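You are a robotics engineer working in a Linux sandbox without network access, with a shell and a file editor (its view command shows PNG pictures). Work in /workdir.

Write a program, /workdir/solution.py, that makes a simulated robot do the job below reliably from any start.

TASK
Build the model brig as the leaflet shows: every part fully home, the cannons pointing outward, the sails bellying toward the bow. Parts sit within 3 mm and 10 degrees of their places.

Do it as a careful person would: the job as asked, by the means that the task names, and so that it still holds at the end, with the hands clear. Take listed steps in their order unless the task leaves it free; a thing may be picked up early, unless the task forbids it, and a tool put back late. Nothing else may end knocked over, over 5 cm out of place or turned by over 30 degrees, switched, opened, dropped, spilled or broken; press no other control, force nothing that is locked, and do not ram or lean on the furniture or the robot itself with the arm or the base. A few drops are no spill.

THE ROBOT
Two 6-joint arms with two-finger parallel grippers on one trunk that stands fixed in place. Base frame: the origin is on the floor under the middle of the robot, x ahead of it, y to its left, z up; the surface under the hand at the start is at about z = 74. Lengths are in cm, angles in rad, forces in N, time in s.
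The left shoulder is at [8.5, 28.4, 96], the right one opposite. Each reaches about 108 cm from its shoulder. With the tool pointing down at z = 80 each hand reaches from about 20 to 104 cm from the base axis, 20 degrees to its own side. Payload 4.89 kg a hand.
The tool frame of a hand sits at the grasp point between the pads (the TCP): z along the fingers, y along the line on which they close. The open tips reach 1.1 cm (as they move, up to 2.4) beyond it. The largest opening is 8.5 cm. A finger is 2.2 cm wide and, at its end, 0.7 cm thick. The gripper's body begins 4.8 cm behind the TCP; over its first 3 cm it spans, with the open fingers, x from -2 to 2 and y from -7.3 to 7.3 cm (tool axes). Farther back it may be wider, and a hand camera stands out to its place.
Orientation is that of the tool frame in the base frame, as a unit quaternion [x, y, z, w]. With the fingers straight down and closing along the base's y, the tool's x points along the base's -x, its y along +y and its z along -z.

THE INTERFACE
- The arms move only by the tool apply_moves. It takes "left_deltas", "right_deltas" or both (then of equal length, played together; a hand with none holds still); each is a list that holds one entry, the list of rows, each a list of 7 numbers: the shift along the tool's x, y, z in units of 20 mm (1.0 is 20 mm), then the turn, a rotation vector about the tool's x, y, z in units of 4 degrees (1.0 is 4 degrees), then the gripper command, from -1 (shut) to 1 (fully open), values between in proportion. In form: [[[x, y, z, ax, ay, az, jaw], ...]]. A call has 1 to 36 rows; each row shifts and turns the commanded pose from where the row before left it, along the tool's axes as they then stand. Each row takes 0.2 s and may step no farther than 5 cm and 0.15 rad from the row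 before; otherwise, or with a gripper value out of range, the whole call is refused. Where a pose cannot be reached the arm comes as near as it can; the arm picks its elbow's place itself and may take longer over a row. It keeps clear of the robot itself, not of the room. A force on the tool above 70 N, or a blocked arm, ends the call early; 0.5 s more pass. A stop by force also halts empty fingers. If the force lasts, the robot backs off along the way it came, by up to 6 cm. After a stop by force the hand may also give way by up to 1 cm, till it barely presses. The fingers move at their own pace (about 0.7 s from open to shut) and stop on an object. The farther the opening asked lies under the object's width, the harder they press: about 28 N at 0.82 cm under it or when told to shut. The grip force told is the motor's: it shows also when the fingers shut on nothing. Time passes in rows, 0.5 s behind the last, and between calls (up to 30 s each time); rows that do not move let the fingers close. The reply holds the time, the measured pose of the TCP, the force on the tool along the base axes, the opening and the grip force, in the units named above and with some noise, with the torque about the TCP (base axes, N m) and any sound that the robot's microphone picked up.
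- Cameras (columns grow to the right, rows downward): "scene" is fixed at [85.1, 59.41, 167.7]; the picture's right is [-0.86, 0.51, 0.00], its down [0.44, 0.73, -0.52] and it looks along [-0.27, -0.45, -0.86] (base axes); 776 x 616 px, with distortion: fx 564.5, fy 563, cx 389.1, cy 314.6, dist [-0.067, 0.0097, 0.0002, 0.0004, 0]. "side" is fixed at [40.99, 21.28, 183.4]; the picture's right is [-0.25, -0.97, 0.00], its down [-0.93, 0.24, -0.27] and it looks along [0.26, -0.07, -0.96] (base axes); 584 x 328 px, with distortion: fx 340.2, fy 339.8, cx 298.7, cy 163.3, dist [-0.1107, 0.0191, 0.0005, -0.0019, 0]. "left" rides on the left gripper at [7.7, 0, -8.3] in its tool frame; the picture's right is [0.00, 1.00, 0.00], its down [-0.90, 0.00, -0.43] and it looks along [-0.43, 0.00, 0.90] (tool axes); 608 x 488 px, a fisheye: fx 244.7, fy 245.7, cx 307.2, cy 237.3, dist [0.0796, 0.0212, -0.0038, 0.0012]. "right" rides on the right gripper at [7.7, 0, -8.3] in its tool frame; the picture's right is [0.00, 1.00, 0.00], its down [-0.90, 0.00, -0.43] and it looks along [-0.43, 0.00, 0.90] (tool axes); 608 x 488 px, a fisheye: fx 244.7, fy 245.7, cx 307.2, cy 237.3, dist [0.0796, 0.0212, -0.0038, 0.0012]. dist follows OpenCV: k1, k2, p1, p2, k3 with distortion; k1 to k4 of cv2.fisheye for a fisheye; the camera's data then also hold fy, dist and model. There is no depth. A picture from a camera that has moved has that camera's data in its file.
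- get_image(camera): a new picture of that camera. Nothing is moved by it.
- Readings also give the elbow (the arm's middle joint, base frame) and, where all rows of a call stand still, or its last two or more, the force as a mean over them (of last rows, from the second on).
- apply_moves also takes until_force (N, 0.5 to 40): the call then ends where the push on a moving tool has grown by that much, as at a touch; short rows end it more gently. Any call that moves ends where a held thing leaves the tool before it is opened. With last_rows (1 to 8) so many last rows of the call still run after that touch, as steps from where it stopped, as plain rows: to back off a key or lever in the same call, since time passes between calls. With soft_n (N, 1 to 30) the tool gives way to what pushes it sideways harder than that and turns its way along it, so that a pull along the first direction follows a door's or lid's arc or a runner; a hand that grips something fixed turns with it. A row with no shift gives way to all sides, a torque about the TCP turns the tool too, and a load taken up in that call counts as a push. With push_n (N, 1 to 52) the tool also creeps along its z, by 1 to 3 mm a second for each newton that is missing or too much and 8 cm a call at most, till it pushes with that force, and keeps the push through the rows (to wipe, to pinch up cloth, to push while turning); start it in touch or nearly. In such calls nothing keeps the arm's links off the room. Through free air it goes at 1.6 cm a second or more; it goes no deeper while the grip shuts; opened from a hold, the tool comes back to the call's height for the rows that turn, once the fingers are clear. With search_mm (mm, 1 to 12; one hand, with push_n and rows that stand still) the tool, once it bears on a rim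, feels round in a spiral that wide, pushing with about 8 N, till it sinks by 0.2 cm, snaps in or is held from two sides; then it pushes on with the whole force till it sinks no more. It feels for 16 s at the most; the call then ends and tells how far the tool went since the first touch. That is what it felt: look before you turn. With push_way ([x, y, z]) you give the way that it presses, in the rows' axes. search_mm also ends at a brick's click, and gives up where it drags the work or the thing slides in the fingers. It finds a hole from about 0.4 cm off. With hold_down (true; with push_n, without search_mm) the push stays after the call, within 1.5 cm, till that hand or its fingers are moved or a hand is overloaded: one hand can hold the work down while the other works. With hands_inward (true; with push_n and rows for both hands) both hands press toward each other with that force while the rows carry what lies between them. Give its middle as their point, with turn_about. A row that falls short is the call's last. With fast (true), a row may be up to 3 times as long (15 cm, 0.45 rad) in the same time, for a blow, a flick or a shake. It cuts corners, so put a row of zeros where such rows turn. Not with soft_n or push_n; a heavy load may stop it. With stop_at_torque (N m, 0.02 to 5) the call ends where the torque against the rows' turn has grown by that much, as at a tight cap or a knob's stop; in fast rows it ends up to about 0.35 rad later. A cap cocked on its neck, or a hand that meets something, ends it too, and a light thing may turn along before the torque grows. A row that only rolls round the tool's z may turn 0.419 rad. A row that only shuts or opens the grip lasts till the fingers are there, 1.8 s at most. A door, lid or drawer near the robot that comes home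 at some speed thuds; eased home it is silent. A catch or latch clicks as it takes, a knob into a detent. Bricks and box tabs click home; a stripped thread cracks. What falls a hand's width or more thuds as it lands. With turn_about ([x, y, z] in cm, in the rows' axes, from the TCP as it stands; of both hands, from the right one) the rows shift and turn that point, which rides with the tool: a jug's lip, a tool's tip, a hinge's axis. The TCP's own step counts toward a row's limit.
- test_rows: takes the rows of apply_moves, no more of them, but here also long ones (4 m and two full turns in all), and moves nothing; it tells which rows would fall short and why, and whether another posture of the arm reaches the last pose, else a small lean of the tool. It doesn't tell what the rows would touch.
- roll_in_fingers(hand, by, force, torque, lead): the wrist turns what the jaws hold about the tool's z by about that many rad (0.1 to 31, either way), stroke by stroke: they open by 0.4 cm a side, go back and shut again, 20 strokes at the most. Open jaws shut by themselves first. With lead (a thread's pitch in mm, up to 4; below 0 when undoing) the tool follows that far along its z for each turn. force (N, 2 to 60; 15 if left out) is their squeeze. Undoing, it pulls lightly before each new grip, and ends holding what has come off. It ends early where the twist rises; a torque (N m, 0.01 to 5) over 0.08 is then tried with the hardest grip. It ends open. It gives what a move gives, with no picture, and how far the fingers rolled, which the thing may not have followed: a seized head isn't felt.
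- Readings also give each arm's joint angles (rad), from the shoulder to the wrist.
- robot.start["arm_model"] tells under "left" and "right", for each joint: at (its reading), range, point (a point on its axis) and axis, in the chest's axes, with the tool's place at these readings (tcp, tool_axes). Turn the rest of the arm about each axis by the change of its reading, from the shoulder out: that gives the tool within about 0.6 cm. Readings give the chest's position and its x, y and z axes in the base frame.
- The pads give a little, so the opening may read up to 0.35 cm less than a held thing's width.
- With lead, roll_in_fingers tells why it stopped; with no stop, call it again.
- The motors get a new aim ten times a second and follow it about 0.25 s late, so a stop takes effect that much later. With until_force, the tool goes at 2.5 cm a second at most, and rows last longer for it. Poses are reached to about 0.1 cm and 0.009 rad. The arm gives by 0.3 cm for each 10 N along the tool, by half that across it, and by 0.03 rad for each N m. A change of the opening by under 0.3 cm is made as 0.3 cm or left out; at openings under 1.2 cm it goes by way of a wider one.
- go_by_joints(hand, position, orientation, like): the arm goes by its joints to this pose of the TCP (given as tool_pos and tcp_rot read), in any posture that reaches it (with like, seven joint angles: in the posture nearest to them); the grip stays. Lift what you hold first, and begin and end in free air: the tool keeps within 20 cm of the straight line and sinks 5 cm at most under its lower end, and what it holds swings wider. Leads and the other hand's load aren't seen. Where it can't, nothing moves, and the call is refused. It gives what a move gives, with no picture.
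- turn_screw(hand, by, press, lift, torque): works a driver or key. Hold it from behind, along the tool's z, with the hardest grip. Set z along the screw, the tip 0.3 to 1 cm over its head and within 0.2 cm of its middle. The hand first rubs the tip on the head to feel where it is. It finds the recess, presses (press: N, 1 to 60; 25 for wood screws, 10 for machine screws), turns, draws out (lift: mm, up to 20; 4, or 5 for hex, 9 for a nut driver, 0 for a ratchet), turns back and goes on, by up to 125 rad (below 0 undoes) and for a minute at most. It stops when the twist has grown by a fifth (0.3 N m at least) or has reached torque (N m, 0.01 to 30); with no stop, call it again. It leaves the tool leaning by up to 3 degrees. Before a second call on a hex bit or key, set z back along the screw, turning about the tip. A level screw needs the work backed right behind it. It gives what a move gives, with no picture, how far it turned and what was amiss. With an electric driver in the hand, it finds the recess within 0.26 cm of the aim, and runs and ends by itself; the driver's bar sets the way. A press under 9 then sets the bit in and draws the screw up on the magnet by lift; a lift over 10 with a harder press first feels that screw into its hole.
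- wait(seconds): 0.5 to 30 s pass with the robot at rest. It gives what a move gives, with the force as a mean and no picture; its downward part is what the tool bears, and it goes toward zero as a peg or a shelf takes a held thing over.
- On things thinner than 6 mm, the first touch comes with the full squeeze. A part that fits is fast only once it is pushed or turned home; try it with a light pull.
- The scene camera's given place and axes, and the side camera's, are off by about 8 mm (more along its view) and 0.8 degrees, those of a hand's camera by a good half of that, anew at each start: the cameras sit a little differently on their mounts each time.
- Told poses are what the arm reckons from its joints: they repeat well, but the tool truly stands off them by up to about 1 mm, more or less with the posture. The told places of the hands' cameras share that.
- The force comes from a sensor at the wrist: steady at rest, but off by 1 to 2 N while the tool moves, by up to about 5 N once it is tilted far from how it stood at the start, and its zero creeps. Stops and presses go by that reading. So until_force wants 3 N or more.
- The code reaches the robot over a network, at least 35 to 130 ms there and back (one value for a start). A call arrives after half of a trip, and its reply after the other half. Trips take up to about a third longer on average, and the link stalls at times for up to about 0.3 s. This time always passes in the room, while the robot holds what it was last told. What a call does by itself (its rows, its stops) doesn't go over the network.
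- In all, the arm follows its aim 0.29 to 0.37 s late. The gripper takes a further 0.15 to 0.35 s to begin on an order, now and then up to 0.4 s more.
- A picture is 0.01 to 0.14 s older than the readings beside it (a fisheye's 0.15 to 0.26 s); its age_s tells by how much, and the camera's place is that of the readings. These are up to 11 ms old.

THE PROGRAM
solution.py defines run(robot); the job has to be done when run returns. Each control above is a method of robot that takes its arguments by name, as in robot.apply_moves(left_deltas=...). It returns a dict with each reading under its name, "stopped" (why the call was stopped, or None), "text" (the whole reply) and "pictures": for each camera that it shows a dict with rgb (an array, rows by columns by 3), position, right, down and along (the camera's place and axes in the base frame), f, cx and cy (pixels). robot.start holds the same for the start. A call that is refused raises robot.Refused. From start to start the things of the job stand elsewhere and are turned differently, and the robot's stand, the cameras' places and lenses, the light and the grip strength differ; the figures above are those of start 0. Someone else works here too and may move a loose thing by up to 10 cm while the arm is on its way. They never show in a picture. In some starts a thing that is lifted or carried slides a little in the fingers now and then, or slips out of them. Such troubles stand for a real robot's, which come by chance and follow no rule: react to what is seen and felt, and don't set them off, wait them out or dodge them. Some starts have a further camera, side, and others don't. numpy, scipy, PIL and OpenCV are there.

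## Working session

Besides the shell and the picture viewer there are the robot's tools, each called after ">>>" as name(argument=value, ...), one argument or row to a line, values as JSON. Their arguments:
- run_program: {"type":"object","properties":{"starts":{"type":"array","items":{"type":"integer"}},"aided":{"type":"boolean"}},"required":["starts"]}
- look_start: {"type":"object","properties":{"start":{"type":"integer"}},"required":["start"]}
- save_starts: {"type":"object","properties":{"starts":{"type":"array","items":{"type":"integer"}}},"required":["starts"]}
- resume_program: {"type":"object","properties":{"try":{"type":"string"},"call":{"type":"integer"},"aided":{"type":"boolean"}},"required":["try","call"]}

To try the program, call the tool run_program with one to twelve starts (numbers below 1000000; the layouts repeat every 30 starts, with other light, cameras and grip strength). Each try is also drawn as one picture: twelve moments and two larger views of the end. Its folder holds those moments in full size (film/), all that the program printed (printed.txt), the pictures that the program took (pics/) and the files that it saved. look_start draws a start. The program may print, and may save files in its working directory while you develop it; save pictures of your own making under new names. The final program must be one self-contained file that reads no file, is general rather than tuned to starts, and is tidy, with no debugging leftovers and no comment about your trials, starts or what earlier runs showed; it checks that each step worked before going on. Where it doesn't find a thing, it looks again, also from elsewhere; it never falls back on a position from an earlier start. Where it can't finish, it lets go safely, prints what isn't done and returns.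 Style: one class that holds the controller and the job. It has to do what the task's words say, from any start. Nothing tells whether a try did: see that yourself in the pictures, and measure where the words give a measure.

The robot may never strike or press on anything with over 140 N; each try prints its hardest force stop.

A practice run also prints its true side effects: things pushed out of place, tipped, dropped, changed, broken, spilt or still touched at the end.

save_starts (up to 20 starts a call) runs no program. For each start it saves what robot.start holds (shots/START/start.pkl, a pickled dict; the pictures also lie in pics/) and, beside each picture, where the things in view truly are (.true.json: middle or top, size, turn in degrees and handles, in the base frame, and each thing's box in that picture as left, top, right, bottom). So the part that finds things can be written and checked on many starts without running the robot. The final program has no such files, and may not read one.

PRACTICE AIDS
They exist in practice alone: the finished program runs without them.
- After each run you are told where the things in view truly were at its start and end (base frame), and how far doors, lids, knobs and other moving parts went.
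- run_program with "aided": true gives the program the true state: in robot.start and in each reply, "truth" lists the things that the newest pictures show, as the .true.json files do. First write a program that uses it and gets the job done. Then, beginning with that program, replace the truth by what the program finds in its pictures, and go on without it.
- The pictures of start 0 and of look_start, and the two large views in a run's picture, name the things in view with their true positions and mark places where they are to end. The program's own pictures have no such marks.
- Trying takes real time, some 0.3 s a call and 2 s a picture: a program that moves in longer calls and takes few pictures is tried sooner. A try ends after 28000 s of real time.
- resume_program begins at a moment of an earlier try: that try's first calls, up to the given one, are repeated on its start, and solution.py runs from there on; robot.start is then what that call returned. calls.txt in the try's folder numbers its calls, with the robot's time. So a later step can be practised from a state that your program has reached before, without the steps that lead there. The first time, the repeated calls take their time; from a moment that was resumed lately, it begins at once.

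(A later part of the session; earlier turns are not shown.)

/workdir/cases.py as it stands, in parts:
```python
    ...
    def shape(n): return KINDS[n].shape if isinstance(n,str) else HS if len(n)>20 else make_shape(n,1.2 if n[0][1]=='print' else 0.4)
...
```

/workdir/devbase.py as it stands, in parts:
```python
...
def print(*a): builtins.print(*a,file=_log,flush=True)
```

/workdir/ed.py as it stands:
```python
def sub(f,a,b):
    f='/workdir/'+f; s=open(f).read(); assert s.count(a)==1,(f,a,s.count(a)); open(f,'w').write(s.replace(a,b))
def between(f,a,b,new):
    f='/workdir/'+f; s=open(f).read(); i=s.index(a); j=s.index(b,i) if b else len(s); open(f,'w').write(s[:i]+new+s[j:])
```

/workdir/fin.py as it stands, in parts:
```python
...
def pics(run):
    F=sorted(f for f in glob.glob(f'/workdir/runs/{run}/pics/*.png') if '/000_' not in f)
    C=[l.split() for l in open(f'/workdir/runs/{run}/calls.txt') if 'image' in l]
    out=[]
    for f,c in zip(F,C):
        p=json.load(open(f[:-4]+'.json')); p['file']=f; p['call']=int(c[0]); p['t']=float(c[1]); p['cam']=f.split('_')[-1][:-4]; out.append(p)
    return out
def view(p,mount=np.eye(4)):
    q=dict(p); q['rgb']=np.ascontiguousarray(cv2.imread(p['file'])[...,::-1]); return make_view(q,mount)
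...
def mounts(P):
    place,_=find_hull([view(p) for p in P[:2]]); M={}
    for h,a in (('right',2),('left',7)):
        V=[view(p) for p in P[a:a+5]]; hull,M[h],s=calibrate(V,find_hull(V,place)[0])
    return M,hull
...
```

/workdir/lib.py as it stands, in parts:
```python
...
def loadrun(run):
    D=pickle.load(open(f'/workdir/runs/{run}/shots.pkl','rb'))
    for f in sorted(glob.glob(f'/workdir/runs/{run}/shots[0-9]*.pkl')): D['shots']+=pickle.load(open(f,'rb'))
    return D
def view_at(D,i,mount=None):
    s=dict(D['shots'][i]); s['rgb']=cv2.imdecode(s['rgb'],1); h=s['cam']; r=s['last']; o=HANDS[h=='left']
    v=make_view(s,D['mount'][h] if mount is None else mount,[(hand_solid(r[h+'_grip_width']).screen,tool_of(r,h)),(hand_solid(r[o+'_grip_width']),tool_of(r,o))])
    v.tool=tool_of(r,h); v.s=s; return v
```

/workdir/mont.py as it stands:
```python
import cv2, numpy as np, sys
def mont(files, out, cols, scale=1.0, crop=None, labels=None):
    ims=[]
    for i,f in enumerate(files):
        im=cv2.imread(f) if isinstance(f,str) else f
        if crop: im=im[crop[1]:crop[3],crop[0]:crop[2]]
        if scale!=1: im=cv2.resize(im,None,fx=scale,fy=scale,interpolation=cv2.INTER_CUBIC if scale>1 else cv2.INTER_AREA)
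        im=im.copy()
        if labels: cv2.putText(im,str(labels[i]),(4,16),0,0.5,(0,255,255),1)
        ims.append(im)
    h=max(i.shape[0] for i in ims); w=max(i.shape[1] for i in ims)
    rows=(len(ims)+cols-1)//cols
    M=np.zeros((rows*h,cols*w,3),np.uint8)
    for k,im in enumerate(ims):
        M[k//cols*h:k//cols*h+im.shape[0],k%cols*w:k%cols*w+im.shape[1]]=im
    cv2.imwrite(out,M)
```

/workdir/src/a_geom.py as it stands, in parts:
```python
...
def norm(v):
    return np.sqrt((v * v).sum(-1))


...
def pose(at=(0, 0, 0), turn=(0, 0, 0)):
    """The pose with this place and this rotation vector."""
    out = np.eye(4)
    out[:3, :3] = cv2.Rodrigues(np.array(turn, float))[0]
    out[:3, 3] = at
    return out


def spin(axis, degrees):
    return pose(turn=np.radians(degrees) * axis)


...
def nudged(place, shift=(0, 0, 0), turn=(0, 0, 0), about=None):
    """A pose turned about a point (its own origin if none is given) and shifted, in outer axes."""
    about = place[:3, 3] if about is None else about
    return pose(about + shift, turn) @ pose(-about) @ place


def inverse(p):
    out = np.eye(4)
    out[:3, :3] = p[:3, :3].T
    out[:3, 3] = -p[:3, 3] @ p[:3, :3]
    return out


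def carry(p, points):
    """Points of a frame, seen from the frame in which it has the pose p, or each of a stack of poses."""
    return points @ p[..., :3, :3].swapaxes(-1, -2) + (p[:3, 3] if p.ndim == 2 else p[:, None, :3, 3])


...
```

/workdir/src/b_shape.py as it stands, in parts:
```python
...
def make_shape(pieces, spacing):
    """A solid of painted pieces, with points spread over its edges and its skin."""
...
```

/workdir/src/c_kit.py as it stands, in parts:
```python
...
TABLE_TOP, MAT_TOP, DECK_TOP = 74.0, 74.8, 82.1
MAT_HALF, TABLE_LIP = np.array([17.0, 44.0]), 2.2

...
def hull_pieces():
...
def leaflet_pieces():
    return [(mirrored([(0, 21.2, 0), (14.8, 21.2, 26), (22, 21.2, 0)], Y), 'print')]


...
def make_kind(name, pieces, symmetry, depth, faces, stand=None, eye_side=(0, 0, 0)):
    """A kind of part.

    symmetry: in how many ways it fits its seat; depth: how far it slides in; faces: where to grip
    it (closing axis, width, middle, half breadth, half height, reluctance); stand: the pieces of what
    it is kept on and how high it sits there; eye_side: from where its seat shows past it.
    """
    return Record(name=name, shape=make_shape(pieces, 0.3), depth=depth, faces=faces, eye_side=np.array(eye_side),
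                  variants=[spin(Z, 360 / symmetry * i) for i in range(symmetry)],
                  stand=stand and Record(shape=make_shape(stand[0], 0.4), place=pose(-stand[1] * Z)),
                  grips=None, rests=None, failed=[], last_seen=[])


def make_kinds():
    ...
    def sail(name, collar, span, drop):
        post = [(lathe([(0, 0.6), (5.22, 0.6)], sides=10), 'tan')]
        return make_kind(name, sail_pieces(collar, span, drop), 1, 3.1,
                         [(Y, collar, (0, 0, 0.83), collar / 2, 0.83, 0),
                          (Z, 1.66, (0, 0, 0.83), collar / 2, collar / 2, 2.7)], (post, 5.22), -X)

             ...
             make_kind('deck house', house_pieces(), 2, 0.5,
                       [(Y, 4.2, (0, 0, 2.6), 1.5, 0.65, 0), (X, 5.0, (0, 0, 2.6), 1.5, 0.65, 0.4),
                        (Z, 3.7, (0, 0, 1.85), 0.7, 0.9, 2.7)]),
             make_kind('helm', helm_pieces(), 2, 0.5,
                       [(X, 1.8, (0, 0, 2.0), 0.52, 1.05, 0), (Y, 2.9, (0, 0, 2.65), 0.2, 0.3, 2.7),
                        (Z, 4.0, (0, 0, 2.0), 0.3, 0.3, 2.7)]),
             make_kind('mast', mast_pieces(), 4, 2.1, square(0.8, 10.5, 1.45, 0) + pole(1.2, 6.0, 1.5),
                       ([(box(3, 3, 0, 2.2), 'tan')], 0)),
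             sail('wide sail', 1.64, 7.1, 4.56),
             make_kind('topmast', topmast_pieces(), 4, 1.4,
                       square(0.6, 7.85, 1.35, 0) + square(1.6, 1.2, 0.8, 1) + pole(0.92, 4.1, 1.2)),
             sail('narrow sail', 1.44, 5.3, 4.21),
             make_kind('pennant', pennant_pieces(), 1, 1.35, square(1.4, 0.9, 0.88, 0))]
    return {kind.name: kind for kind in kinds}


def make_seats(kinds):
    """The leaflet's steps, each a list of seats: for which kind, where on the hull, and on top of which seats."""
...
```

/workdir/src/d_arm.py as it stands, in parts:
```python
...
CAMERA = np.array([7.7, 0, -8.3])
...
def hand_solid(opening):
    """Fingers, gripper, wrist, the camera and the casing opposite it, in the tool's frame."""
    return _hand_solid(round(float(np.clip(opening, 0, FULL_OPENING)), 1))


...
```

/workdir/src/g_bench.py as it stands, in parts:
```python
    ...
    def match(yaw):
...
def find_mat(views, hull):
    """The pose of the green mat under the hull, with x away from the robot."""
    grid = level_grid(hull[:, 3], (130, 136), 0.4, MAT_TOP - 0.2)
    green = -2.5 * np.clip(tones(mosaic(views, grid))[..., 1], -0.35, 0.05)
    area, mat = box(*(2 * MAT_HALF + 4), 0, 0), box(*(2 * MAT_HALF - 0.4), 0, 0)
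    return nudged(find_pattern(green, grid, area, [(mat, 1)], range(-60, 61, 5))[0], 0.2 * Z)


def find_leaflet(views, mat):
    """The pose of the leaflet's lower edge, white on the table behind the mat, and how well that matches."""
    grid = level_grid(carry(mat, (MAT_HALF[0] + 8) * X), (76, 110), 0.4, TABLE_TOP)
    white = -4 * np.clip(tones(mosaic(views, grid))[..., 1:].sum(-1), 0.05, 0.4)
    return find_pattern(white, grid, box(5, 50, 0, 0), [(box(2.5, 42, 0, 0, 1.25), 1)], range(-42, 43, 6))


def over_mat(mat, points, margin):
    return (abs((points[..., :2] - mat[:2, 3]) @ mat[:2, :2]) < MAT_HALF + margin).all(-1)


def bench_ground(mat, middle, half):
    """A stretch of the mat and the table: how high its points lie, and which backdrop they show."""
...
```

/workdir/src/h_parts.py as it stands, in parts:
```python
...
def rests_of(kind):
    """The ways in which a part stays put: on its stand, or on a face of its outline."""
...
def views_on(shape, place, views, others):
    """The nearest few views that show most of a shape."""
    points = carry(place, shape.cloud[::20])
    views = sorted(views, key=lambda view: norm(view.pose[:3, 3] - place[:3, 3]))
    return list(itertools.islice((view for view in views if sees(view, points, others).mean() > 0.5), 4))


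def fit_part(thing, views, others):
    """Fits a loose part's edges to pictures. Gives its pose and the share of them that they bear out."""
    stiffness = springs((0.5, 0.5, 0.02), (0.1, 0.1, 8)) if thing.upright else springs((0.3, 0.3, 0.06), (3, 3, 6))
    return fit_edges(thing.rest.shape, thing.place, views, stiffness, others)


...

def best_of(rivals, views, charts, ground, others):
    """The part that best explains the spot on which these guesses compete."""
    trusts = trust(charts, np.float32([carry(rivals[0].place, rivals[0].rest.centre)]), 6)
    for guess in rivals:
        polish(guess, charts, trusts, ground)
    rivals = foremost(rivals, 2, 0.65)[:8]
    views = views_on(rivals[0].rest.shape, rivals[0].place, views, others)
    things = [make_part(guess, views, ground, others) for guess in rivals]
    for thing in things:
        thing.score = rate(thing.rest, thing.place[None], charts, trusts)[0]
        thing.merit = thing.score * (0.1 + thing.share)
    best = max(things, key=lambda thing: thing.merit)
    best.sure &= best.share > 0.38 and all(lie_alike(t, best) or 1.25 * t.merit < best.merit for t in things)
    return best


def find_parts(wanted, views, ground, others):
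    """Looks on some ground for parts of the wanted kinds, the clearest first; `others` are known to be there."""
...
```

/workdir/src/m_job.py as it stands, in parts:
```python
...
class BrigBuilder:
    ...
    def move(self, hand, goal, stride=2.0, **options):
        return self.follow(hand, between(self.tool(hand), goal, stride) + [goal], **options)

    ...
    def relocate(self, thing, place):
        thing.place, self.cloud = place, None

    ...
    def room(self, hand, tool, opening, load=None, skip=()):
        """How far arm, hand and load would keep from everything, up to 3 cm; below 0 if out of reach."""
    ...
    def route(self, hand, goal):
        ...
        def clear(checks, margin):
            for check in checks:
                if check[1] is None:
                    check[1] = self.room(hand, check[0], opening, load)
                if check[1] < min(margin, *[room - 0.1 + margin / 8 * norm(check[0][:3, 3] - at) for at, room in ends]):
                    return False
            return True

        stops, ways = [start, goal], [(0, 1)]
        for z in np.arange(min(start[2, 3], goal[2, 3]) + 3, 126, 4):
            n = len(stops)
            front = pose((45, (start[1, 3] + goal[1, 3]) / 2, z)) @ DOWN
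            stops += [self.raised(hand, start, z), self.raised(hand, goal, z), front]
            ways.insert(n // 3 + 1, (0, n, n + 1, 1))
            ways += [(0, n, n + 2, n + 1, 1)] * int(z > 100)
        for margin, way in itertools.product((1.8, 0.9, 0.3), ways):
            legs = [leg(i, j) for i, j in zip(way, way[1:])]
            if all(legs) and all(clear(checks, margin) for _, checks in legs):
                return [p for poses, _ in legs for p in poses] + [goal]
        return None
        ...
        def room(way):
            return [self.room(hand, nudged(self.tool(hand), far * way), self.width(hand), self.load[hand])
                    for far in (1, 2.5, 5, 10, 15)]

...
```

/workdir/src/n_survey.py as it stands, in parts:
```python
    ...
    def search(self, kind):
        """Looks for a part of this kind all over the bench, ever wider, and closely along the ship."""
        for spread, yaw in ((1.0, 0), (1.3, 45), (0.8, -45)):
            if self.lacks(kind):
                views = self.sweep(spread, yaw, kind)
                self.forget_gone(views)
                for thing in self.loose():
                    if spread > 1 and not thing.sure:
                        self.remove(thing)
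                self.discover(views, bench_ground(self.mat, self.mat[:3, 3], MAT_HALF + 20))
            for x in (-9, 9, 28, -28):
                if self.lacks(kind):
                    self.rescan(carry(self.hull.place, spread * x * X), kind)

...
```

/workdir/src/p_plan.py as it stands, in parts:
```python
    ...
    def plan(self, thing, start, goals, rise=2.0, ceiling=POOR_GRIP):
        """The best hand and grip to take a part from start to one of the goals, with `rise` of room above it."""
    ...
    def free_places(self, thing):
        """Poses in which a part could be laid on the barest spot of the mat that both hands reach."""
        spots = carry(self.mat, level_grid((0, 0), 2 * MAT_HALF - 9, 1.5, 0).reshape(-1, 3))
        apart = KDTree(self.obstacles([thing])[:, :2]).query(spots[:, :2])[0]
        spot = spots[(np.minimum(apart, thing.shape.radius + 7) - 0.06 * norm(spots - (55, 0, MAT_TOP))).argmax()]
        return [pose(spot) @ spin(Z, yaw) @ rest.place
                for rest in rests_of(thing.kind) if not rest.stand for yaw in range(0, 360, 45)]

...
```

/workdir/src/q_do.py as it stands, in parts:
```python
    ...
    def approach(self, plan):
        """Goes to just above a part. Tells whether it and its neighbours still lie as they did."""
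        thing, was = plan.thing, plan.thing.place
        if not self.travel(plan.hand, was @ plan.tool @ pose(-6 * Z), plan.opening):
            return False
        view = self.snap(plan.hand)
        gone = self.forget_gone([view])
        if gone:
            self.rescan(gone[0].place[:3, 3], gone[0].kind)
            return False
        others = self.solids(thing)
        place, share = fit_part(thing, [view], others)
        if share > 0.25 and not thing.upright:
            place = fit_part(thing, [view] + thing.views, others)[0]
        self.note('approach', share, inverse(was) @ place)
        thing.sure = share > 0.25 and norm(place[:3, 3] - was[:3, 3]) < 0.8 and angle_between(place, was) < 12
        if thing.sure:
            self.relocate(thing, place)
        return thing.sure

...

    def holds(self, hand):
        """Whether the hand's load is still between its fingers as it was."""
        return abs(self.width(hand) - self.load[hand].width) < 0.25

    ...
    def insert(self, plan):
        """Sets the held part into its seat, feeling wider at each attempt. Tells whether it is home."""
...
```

View /workdir/o.png

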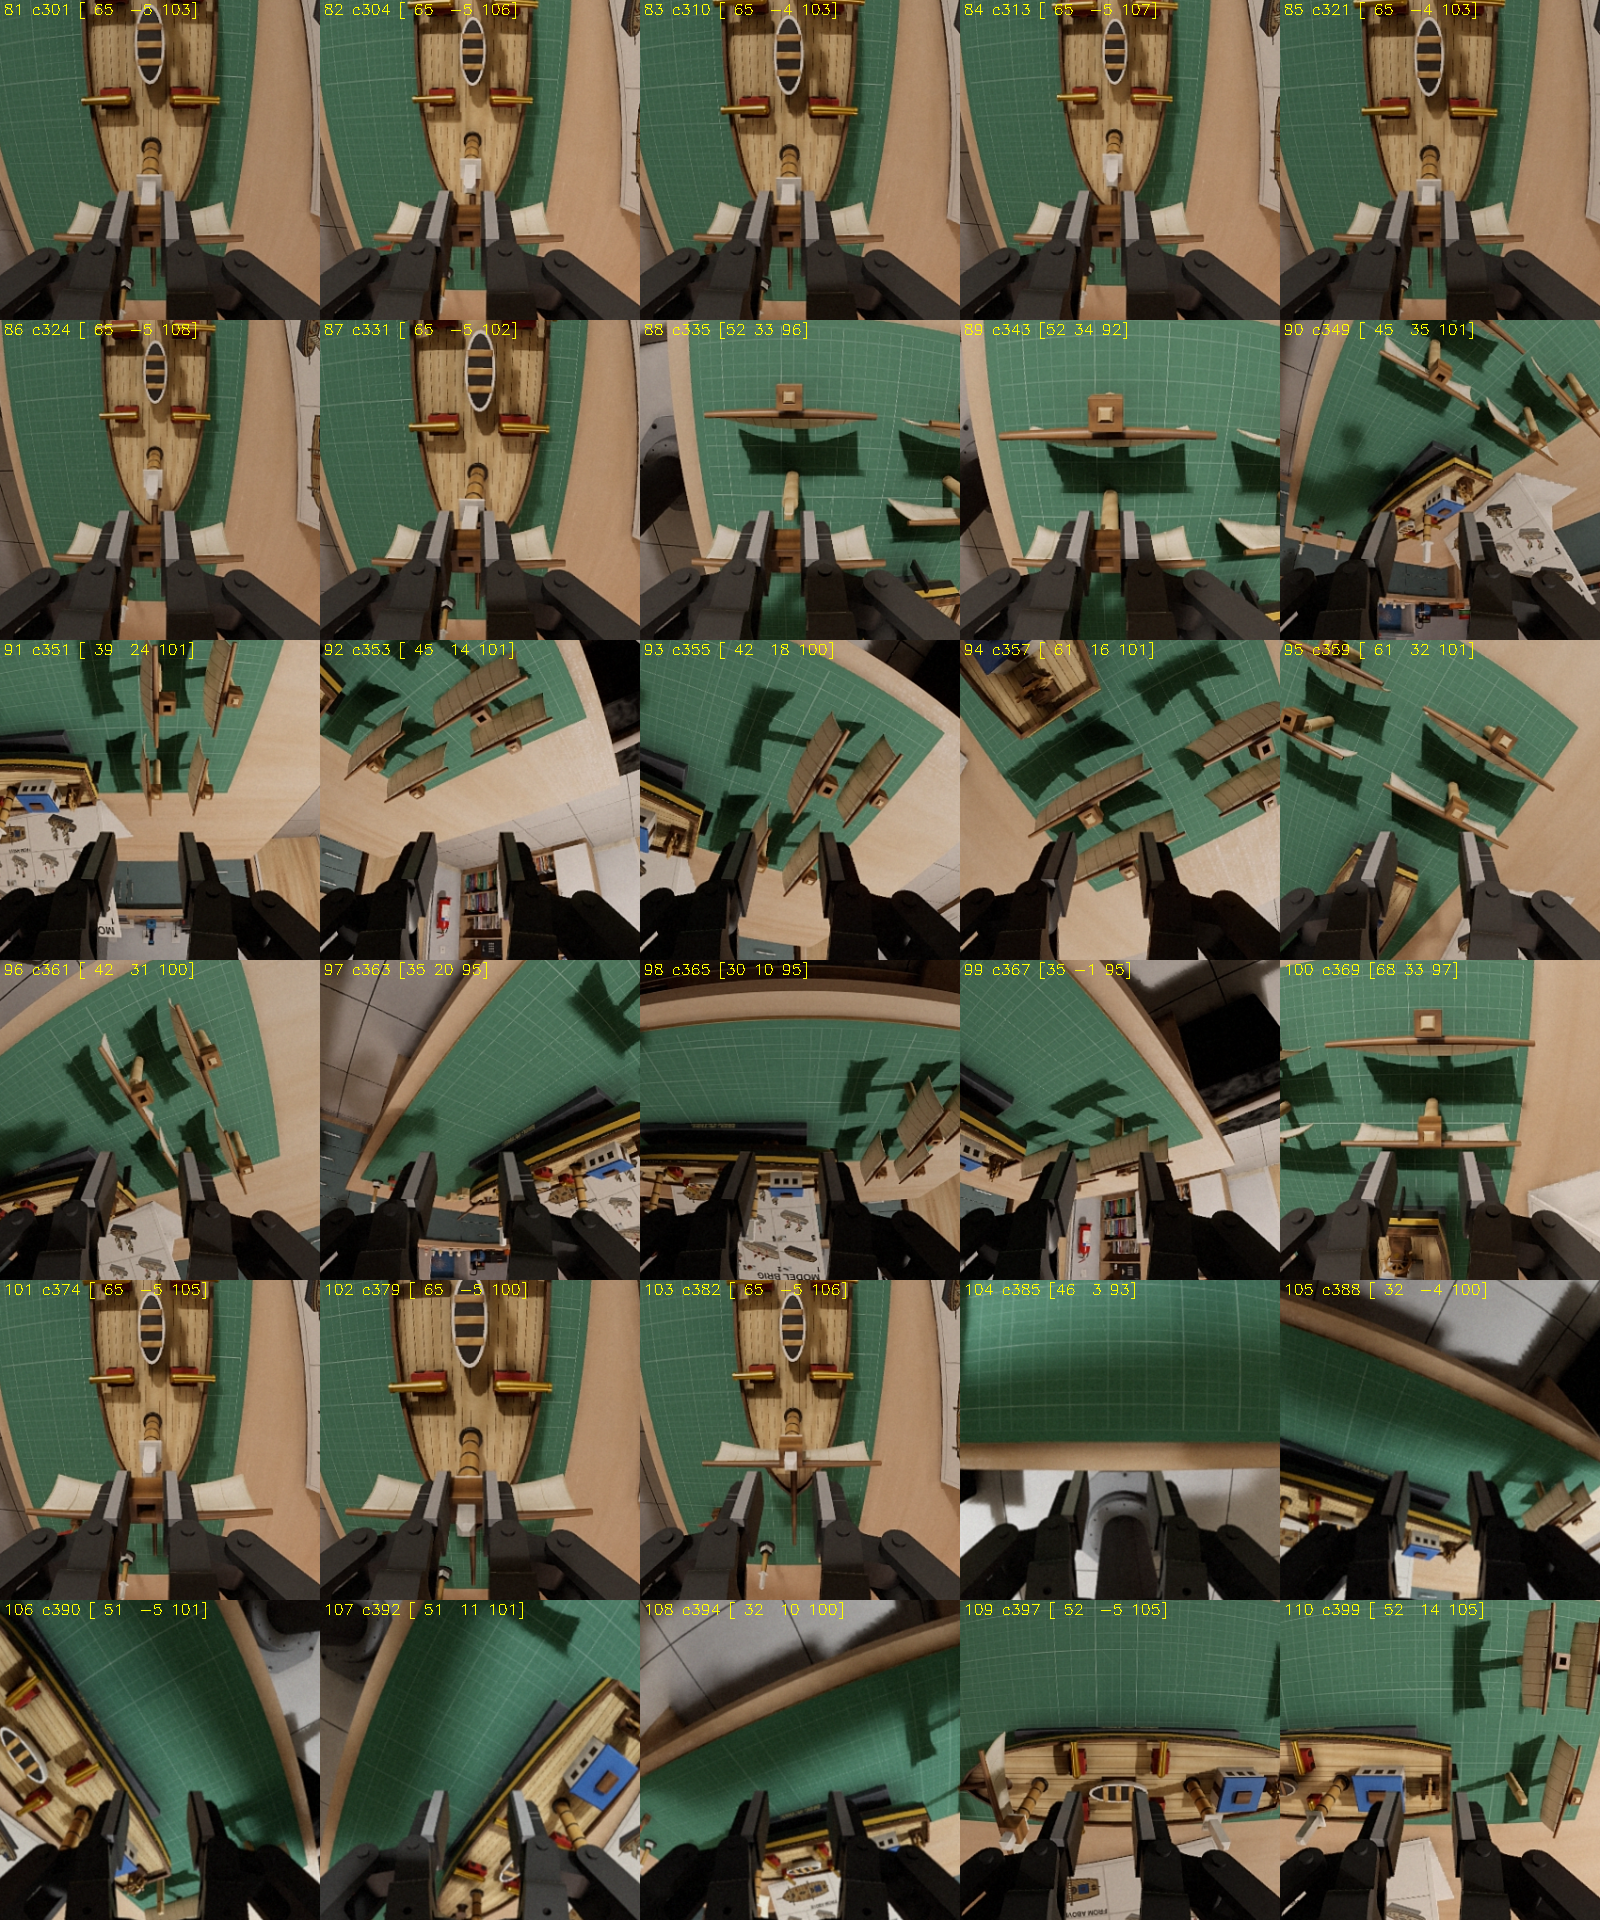

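```bash
cd /workdir && cat det.sh cases.py | head -70; cat > t61.py <<'E'
from fin import *
import lib
def setup(run):
    P=pics(run); M,hull=mounts(P)
    views=[view(p,M[p['cam']]) for p in P[2:22]]
    for v in views:
        tool=v.told@inverse(CAMPOSE); v.screens=[(hand_solid(8.5).screen,tool)]
    mat=find_mat(views,hull); lf,m=find_leaflet(views,mat)
    others=[(make_shape(hull_pieces(),0.5),hull)]+[(make_shape(leaflet_pieces(),1.2),lf)]*(m>0.6)
    return P,M,hull,views,mat,others
CAMPOSE=pose(CAMERA); CAMPOSE[:3,:3]=Rotation.from_matrix(np.c_[[0,1,0],[-0.9,0,-0.43],[-0.43,0,0.9]]).as_matrix()
if __name__=='__main__':
    P,M,hull,views,mat,others=setup(sys.argv[1]); kinds=make_kinds()
    wanted=[s.kind for st in make_seats(kinds) for s in st]
    mp=lib.make_part; made=[]
    def mp2(*a): t=mp(*a); made.append(t); return t
    lib.make_part=mp2; bo=lib.best_of
    def bo2(rivals,*a):
        made.clear(); pre=[(g.rest.kind.name,round(g.score),g.at[:2].round(1)) for g in rivals]; b=bo(rivals,*a)
        if 'sail' in b.kind.name:
            print('rivals',pre); print('   polished',[(g.rest.kind.name,round(g.score)) for g in rivals])
            for t in made: print('    ',t.kind.name,t.place[:3,3].round(1),round(t.score),round(t.share,2),round(t.merit,1),'*'*(t is b))
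        return b
    lib.best_of=bo2
    for t in find_parts(wanted,views,bench_ground(mat,mat[:3,3],MAT_HALF+13),others): print(t.kind.name,t.place[:3,3].round(1),round(t.score),round(t.share,2),t.sure)
E
python3 t61.py 030_start125
```

```text
cd /workdir; R=$(ls -d runs/01[2-9]_* runs/02*_* 2>/dev/null | grep -v "015_\|016_\|013_start33" | xargs -n1 basename | while read r; do [ -f runs/$r/shots.pkl ] && echo $r; done | awk -F_ '!s[$2]++')
A=$(echo "$R" | awk 'NR%2'); B=$(echo "$R" | awk 'NR%2==0'); python3 t8.py $A > h1.txt 2>&1 & python3 t8.py $B > h2.txt 2>&1; wait; cat h1.txt h2.txt | cut -c1-200
from devlib import *
import functools
KINDS=make_kinds(); HS=make_shape(hull_pieces(),0.5)
@functools.lru_cache(1)
def run_of(r): return loadrun(r)
def case(r,k):
    D=run_of(r if 'start' in r else r.replace('_','_start')); c=D['cases'][k]
    def shape(n): return KINDS[n].shape if isinstance(n,str) else HS if len(n)>20 else make_shape(n,1.2 if n[0][1]=='print' else 0.4)
    return Record(views=[view_at(D,i) for i in c['views']],ground=bench_ground(c['mat'],(c['low']+c['high'])/2,(c['high']-c['low'])/2),others=[(shape(n),p) for n,p in c['world']],
                  kind=c['kind'] and KINDS[c['kind']],missing=[KINDS[n] for n in c['missing']],mat=c['mat'],D=D,raw=c)
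def sheet(ims,n=4,f='o.png'):
    ims=ims+[np.zeros_like(ims[0])]*(-len(ims)%n); cv2.imwrite(f,np.vstack([np.hstack(ims[i:i+n]) for i in range(0,len(ims),n)]))
def crops(c,at,items=(),r=10,size=330,n=4):
    at=np.array(at,float); V=sorted(c.views,key=lambda v:norm(v.pose[:3,3]-at))[:n]
    ims=[overlay(v,items,size,half=r*245/norm(v.pose[:3,3]-at),centre=project(v,at[None])[0]) for v in V]
    return ims+[np.zeros_like(ims[0])]*(n-len(ims))
rivals [('wide sail', 104, array([67.8, 23.4])), ('wide sail', 82, array([69.6, 23.4])), ('narrow sail', 69, array([67.8, 23.4])), ('narrow sail', 61, array([69.6, 23.4]))]
   polished [('wide sail', 107), ('wide sail', 88), ('narrow sail', 82), ('narrow sail', 82)]
     wide sail [68.  24.5 79.9] 109 0.68 85.7 *
     wide sail [69.7 24.5 79.9] 85 0.38 41.2 
     narrow sail [68.  24.5 79.9] 82 0.47 46.7 
     narrow sail [68.1 24.5 79.9] 82 0.47 47.2 
rivals [('wide sail', 84, array([52.2, 31.2])), ('narrow sail', 69, array([52.2, 31.2])), ('wide sail', 57, array([50.4, 31.2]))]
   polished [('wide sail', 60), ('narrow sail', 69), ('wide sail', 48)]
     narrow sail [52. 32. 80.] 66 0.71 54.0 *
     wide sail [52.  32.2 80.1] 53 0.43 28.2 
     wide sail [50.5 32.2 80.1] 41 0.46 22.9 
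rivals [('wide sail', 83, array([70.2, 31.2])), ('narrow sail', 63, array([67.8, 31.2])), ('narrow sail', 49, array([69.6, 31.2]))]
   polished [('wide sail', 82), ('narrow sail', 76), ('narrow sail', 73)]
     wide sail [69.7 32.  80. ] 74 0.49 43.7 
     narrow sail [68.  31.9 80. ] 74 0.51 45.5 *
     narrow sail [68.3 31.9 80. ] 73 0.5 43.7 
rivals [('wide sail', 82, array([52.2, 23.4])), ('wide sail', 63, array([50.4, 24. ]))]
   polished [('wide sail', 70), ('wide sail', 60)]
     wide sail [52.1 24.7 80. ] 69 0.39 33.3 *
     wide sail [50.9 24.9 80. ] 56 0.29 22.0 
wide sail [68.  24.5 79.9] 109 0.68 True
narrow sail [52. 32. 80.] 66 0.71 True
narrow sail [68.  31.9 80. ] 74 0.51 False
wide sail [52.1 24.7 80. ] 69 0.39 True
mast [ 71.1 -37.1  74.8] 47 0.62 True
mast [ 71.1 -44.1  74.8] 32 0.6 True
deck house [ 45.8 -25.3  74.7] 97 0.68 False
topmast [ 47.9 -47.3  74.7] 33 0.53 False
topmast [ 59.3 -43.   74.7] 36 0.62 True
boat [ 52.1 -11.3  74.7] 37 0.75 True
cannon [45.5  4.  74.8] 23 0.54 True
cannon [51.5  5.  74.8] 20 0.49 True
cannon [56.1  2.3 74.8] 22 0.54 True
cannon [41.8  8.8 74. ] 15 0.58 True
pennant [ 51.3 -33.6  74.8] 11 0.51 True
pennant [ 50.1 -39.8  74.8] 10 0.45 True
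helm [ 52.  -50.7  74.8] 6 0.4 False
```

```bash
cd /workdir && python3 - <<'E'
from fin import *
for i,p in enumerate(pics('030_start129')):
    if 21<i<66: print(f"{i}:c{p['call']},t{p['t']:.0f},{p['cam'][0]}",','.join(str(int(round(x))) for x in p['position']),end=' | ')
E
ls runs/030_start129/film
```

```text
22:c49,t87,r 54,29,89 | 23:c51,t90,r 50,22,89 | 24:c53,t92,r 54,15,89 | 25:c56,t108,l 51,20,92 | 26:c61,t119,l 70,5,95 | 27:c66,t127,l 70,5,93 | 28:c69,t131,l 70,5,99 | 29:c76,t150,r 65,-19,92 | 30:c81,t162,r 69,-4,95 | 31:c87,t172,r 69,-4,93 | 32:c90,t176,r 69,-4,99 | 33:c97,t195,l 64,14,90 | 34:c103,t205,l 64,12,92 | 35:c105,t208,l 60,4,92 | 36:c107,t211,l 64,-5,92 | 37:c110,t226,r 59,15,92 | 38:c115,t237,r 75,-4,95 | 39:c122,t249,r 75,-4,93 | 40:c125,t252,r 75,-4,99 | 41:c131,t270,r 61,8,90 | 42:c137,t281,r 60,-21,86 | 43:c146,t297,r 65,-15,89 | 44:c148,t300,r 61,-22,89 | 45:c150,t302,r 65,-29,89 | 46:c152,t305,r 70,-34,90 | 47:c157,t317,r 73,5,93 | 48:c164,t330,r 73,5,91 | 49:c167,t334,r 71,4,97 | 50:c174,t353,l 66,4,93 | 51:c179,t363,l 80,8,96 | 52:c187,t381,l 80,8,94 | 53:c190,t386,l 80,8,100 | 54:c196,t396,l 53,-2,91 | 55:c198,t399,l 49,-10,91 | 56:c200,t402,l 53,-18,91 | 57:c202,t413,l 60,-2,93 | 58:c213,t432,l 48,-17,100 | 59:c215,t434,l 67,-18,101 | 60:c217,t439,l 68,-2,101 | 61:c219,t441,l 48,-3,100 | 62:c221,t451,l 67,0,101 | 63:c223,t453,l 67,19,101 | 64:c225,t456,l 67,38,101 | 65:c227,t458,l 85,38,101 | 00_0s.png
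01_23s.png
02_66s.png
03_104s.png
04_135s.png
05_195s.png
06_250s.png
07_353s.png
08_439s.png
09_559s.png
10_773s.png
11_830s.png
```

```bash
cd /workdir && sed -n 200,214p runs/030_start129/calls.txt; python3 fin.py 030_start129 195 220
```

```text
200 401.8 s get_image
201 413.3 s apply_moves
202 413.3 s get_image
203 417.1 s apply_moves
204 419.1 s apply_moves
205 420.8 s apply_moves
206 422.3 s apply_moves
207 423.2 s apply_moves
208 424.2 s apply_moves
209 425.1 s apply_moves
210 426.6 s apply_moves
211 427.9 s apply_moves
212 432.3 s apply_moves
213 432.3 s get_image
214 434.5 s apply_moves
```

View /workdir/o.png

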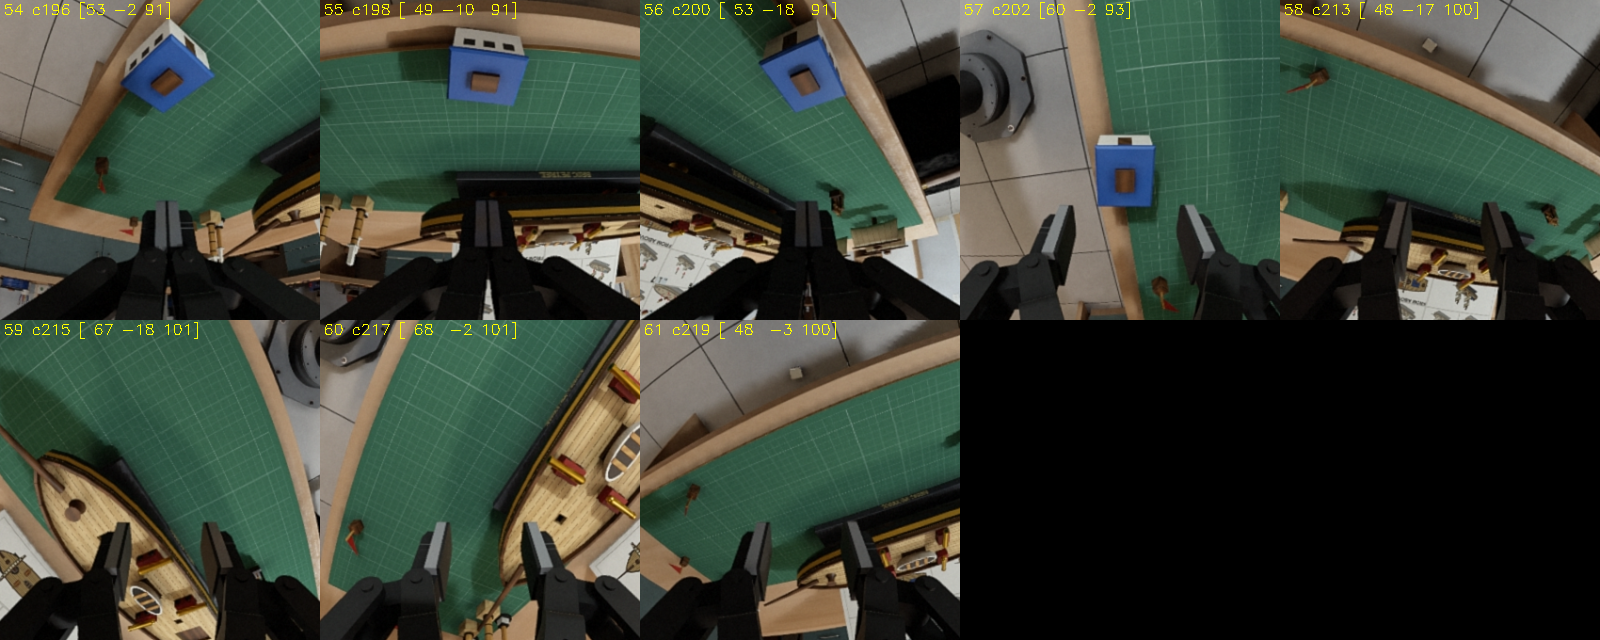

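```bash
cd /workdir && python3 - <<'E'
from ed import *
sub('src/c_kit.py','grips=None, rests=None, failed=[], last_seen=[])','grips=None, rests=None, alike=[], failed=[], last_seen=[])')
sub('src/c_kit.py','''    kinds = [make_kind('cannon\'''','''    sails = [sail('wide sail', 1.64, 7.1, 4.56), sail('narrow sail', 1.44, 5.3, 4.21)]
    for kind in sails:
        kind.alike = sails
    kinds = [make_kind('cannon\'''')
sub('src/c_kit.py',"             sail('wide sail', 1.64, 7.1, 4.56),\n","")
sub('src/c_kit.py',"             sail('narrow sail', 1.44, 5.3, 4.21),\n","")
sub('src/c_kit.py',"for kind in kinds}","for kind in kinds + sails}")
sub('src/h_parts.py','''def best_of(rivals,''','''def look_alikes(guess):
    """What a sail on its post may be mistaken for: one of either size, with its middle or an end at the same spot."""
    return [Record(rest=rests_of(kind)[-1], place=guess.place @ pose(shift * Y), on_edge=False, upright=False)
            for kind in guess.rest.kind.alike for shift in (-1.8, 0, 1.8)
            if guess.rest.stand and (shift or kind is not guess.rest.kind)]


def best_of(rivals,''')
sub('src/h_parts.py','''    views = views_on(rivals[0]''','''    rivals += [other for guess in rivals[:3] for other in look_alikes(guess)]
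    views = views_on(rivals[0]''')
sub('src/q_do.py','''        if thing.sure:
            self.relocate(thing, place)''','''        thing.sure &= all(fit_part(other, [view], others)[1] < share + 0.03 for other in look_alikes(thing))
        if thing.sure:
            self.relocate(thing, place)''')
sub('src/n_survey.py','if spread > 1 and not thing.sure:','if spread > 1 and (not thing.sure or kind.alike and thing.kind.alike):')
E
python3 t61.py 030_start125 | grep -v "^rivals\|polished" | grep '\*\|^[a-z]* sail'
cat > t62.py <<'E'
from t61 import *
import re
kinds=make_kinds(); hullshape=make_shape(hull_pieces(),0.5)
def test(k,p,v,solids):
    t=Record(rest=rests_of(kinds[k])[-1],place=p,upright=False)
    return round(fit_part(t,[v],solids)[1],2),round(max(fit_part(o,[v],solids)[1] for o in look_alikes(t)),2)
P,M,hull,views,mat,others=setup('030_start125')
for i in (79,140):
    v=view(P[i],M[P[i]['cam']]); v.screens=[(hand_solid(3.2).screen,v.told@inverse(CAMPOSE))]
    print('wrong kind',test('wide sail',pose((52.1,24.7,80))@spin(Z,-90),v,others))
for f in sorted(glob.glob('runs/02[89]*/log.txt')):
    run=f.split('/')[1]; D=loadrun(run); out=[]
    for blk in open(f).read().split('===== ')[1:]:
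        m=re.match(r'(\w+ sail) SEAT \[([^\]]*)\]',blk)
        if not m: continue
        i=int(re.search(r'picture (\d+)',blk).group(1)); s=D['shots'][i]; at=np.array(m.group(2).split(),float)
        p=[p for k,p,_ in s['world'] if k==m.group(1) and norm(p[:3,3]-at)<0.1][0]
        if p[2,2]>0.99: out.append('%.2f/%.2f'%test(m.group(1),p,view_at(D,i),[(hullshape if k2=='hull' else kinds[k2].shape,q) for k2,q,_ in s['world'] if k2 and q is not p]))
    print(run,*out)
E
python3 t62.py
```

```text
     wide sail [68.  24.5 79.9] 109 0.68 85.7 *
     narrow sail [52. 32. 80.] 66 0.71 54.0 *
     wide sail [68. 32. 80.] 102 0.72 83.7 *
     narrow sail [52.  24.6 79.9] 83 0.7 66.5 *
wide sail [68.  24.5 79.9] 109 0.68 True
narrow sail [52. 32. 80.] 66 0.71 True
wide sail [68. 32. 80.] 102 0.72 True
narrow sail [52.  24.6 79.9] 83 0.7 True
wrong kind (np.float64(0.4), np.float64(0.71))
wrong kind (np.float64(0.49), np.float64(0.56))
028_start1005 0.61/0.49 0.66/0.46 0.61/0.41 0.62/0.35
028_start1006 0.68/0.53 0.68/0.46 0.64/0.36 0.64/0.34
028_start1007 0.75/0.52 0.74/0.57 0.71/0.43 0.75/0.42
028_start1008 0.70/0.56 0.73/0.49 0.72/0.45 0.73/0.43
028_start1009 0.69/0.47 0.66/0.52 0.67/0.40 0.68/0.40
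028_start1010 0.73/0.52 0.72/0.52 0.73/0.42 0.70/0.43
028_start1011 0.68/0.46 0.61/0.50 0.63/0.37 0.65/0.37
028_start1012 0.71/0.51 0.72/0.50 0.71/0.37 0.66/0.39
028_start1013 0.69/0.52 0.67/0.50 0.64/0.41 0.66/0.38
028_start1014 0.71/0.50 0.67/0.55 0.70/0.43 0.69/0.39
029_start1015 0.68/0.49 0.69/0.47 0.67/0.40 0.68/0.39
029_start1016 0.70/0.51 0.68/0.49 0.70/0.43 0.67/0.41
029_start1017 0.77/0.53 0.74/0.61 0.73/0.46 0.74/0.41
029_start1018 0.69/0.45 0.66/0.52 0.59/0.34 0.66/0.37
029_start1019 0.67/0.49 0.70/0.49 0.69/0.38 0.67/0.38
029_start1020 0.69/0.47 0.71/0.50 0.68/0.40 0.69/0.39
029_start1021 0.74/0.52 0.71/0.54 0.72/0.44 0.72/0.41
029_start1022 0.71/0.55 0.68/0.48 0.72/0.41 0.70/0.36
029_start1023 0.73/0.52 0.70/0.52 0.67/0.37 0.69/0.39
029_start1024 0.70/0.53 0.72/0.52 0.72/0.40 0.72/0.40
```

```bash
cd /workdir && python3 - <<'E'
from ed import *
sub('src/c_kit.py','MAT_HALF, TABLE_LIP = np.array([17.0, 44.0]), 2.2','MAT_HALF, TABLE_LIP, EDGE_BERTH = np.array([17.0, 44.0]), 2.2, 9.0')
sub('src/q_do.py','''    def holds(self, hand):''','''    def draw_in(self, hand):
        """Brings a load that is near the table's edge inward while it is still low, as far as the way is clear."""
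        tool, load, inward = self.tool(hand), self.load[hand], self.mat[:3, 0]
        short = EDGE_BERTH - MAT_HALF[0] - carry(inverse(self.mat) @ tool @ load.grip, load.rest.centre)[0]
        need, ways = min(self.room(hand, tool, load.width, load) - 0.1, 1.0), []
        for slope, heading in itertools.product((0, 0.5, 1.2), (0, 20, -20, 40, -40, 60, -60)):
            way = inward + np.tan(np.radians(heading)) * self.mat[:3, 1] + slope * Z
            poses = (nudged(tool, far * way) for far in np.arange(0.5, short, 0.5))
            ways.append(list(itertools.takewhile(lambda p: self.room(hand, p, load.width, load) > need, poses)))
        if len(max(ways, key=len)) > 1 and self.holds(hand):
            self.move(hand, max(ways, key=len)[-1], 1.5)

    def holds(self, hand):''')
sub('src/q_do.py','''            return False
        if plan.seat and self.insert(plan):''','''            return False
        self.draw_in(hand)
        if plan.seat and self.insert(plan):''')
sub('src/m_job.py','''            front = pose((45, (start''','''            front = pose((max(45, self.mat[0, 3] - 8) if load else 45, (start''')
sub('src/p_plan.py','''        spot = spots[(np.minimum(apart, thing.shape.radius + 7) - 0.06 * norm(spots - (55, 0, MAT_TOP))).argmax()]
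''','''        merit = np.minimum(apart, thing.shape.radius + 7) - 0.06 * norm(spots - (55, 0, MAT_TOP))
        spot = spots[(merit + 2 * over_mat(self.mat, spots, (2 - EDGE_BERTH, 0))).argmax()]
''')
E
cat > t63.py <<'E'
# how far do dropped parts get from where they left the hand?
import re,glob,numpy as np
for f in sorted(glob.glob('runs/0[12]*/log.txt')):
    for blk in open(f).read().split('===== ')[1:]:
        kind=re.match(r'([a-z ]*) [SR]',blk).group(1)
        m=re.search(r'\[([^\]]*)\] F [^\n]*left the tool',blk)
        if m:
            at=np.array(m.group(1).split(),float); st=np.array(re.match(r'[^\[]*\[([^\]]*)\]',blk).group(1).split(),float)
            g=re.search(r'found '+kind+r' \[([^\]]*)\]',blk[m.end():])
            if g: e=np.array(g.group(1).split(),float); print(f'{kind[:7]} z{at[2]:.0f} d{np.hypot(*(e-at)[:2]):.0f}',end='; ')
E
python3 t63.py; cat devbase.py | head -50; ls t*.py | xargs grep -l "class Fake\|class Sim\|apply_moves"
```

```text
import numpy as np, cv2, pickle, time, json, os
from scipy.spatial.transform import Rotation as Rot

def down(yaw_deg):
    return Rot.from_euler('z',yaw_deg,degrees=True).as_matrix() @ np.diag([-1.,1,-1])

class Dev:
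    def __init__(s, robot):
        s.r=robot; s.last=robot.start; s.jaw={'left':1.,'right':1.}; s.n=0; s.shots=[]
    def pose(s,h):
        return np.array(s.last[h+'_tool_pos']), Rot.from_quat(s.last[h+'_tcp_rot']).as_matrix()
    def rows(s,p0,R0,p1,R1,jaw,step=4.0,turn=0.14):
        rv=Rot.from_matrix(R0.T@R1).as_rotvec()
        n=max(1,int(np.ceil(max(np.linalg.norm(p1-p0)/step,np.linalg.norm(rv)/turn))))
        out=[];R=R0
        for i in range(n):
            out.append(list(R.T@(p1-p0)/n/2)+list(rv/n/np.radians(4))+[jaw])
            R=R@Rot.from_rotvec(rv/n).as_matrix()
        return [[float(x) for x in r] for r in out]
    def go(s,h,p,R=None,jaw=None,step=4.0,**kw):
        p0,R0=s.pose(h)
        if R is None: R=R0
        if jaw is not None: s.jaw[h]=jaw
        rows=s.rows(p0,R0,np.array(p,float),R,s.jaw[h],step)
        t=time.time()
        for i in range(0,len(rows),36):
            s.last=s.r.apply_moves(**{h+'_deltas':[rows[i:i+36]]},**kw)
        q,Q=s.pose(h)
        print('go',h,np.round(p,2),'err',np.round(q-p,2),np.round(Rot.from_matrix(Q@R.T).as_rotvec(),4),'F',s.last[h+'_contact_force'],'w',s.last[h+'_grip_width'],'stop',s.last['stopped'],'clk',s.last['clock'],'real %.1f'%(time.time()-t),list(s.last.get('pictures',{}).keys()))
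    def shot(s,cam,tag=''):
        t=time.time()
        r=s.r.get_image(camera=cam)
        pic=dict(r['pictures'][cam])
        pic['reply']={k:v for k,v in r.items() if k!='pictures'}
        pic['last']={k:v for k,v in s.last.items() if k not in('pictures','arm_model')}
        pic['cam']=cam;pic['tag']=tag
        s.shots.append(pic)
        print('shot',len(s.shots)-1,cam,tag,'real %.1f'%(time.time()-t))
        return pic
    def save(s):
        pickle.dump(s.shots,open('shots.pkl','wb'))
    def look(s,h,target,dist,az,el,tag=''):
        """camera looks at target from azimuth az (direction of view), el degrees below horizontal"""
        a,e=np.radians(az),np.radians(el)
        al=np.array([np.cos(a)*np.cos(e),np.sin(a)*np.cos(e),-np.sin(e)])
        ri=np.array([-np.sin(a),np.cos(a),0]); dn=np.cross(al,ri)
        C=np.array([[0,1,0],[-0.902,0,-0.431],[-0.431,0,0.902]]).T
        R=np.c_[ri,dn,al]@C.T
        R=Rot.from_matrix(R).as_matrix()
        p=np.array(target)-al*dist-R@np.array([7.7,0,-8.3])
t24.pyTraceback (most recent call last):
  File "/workdir/t63.py", line 5, in <module>
    kind=re.match(r'([a-z ]*) [SR]',blk).group(1)
         ^^^^^^^^^^^^^^^^^^^^^^^^^^^^^^^^^^^^^
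AttributeError: 'NoneType' object has no attribute 'group'
```

```bash
cd /workdir && sed -i "s#runs/0\[12\]\*#runs/02*#" t63.py && python3 t63.py; echo; bash det.sh | tail -80 | cut -c1-150
```

```text
cannon z80 d3; pennant z106 d1; cannon z78 d4; deck ho z92 d7; cannon z91 d0; helm z90 d0; deck ho z92 d7; pennant z107 d6; cannon z91 d1; mast z80 d11; wide sa z87 d10; cannon z87 d5; cannon z79 d2; topmast z101 d2; pennant z107 d6; topmast z86 d16; deck ho z92 d5; topmast z104 d0; cannon z91 d0; deck ho z92 d4; cannon z91 d9; cannon z82 d3; boat z83 d4; pennant z107 d10; pennant z97 d0; pennant z79 d2; pennant z107 d17; topmast z105 d9; narrow  z99 d7; topmast z103 d0; topmast z79 d4; 
Still running in the background as job /tmp/bash_jobs.1000/0f8b2022a2b2 (pid 7335).
```

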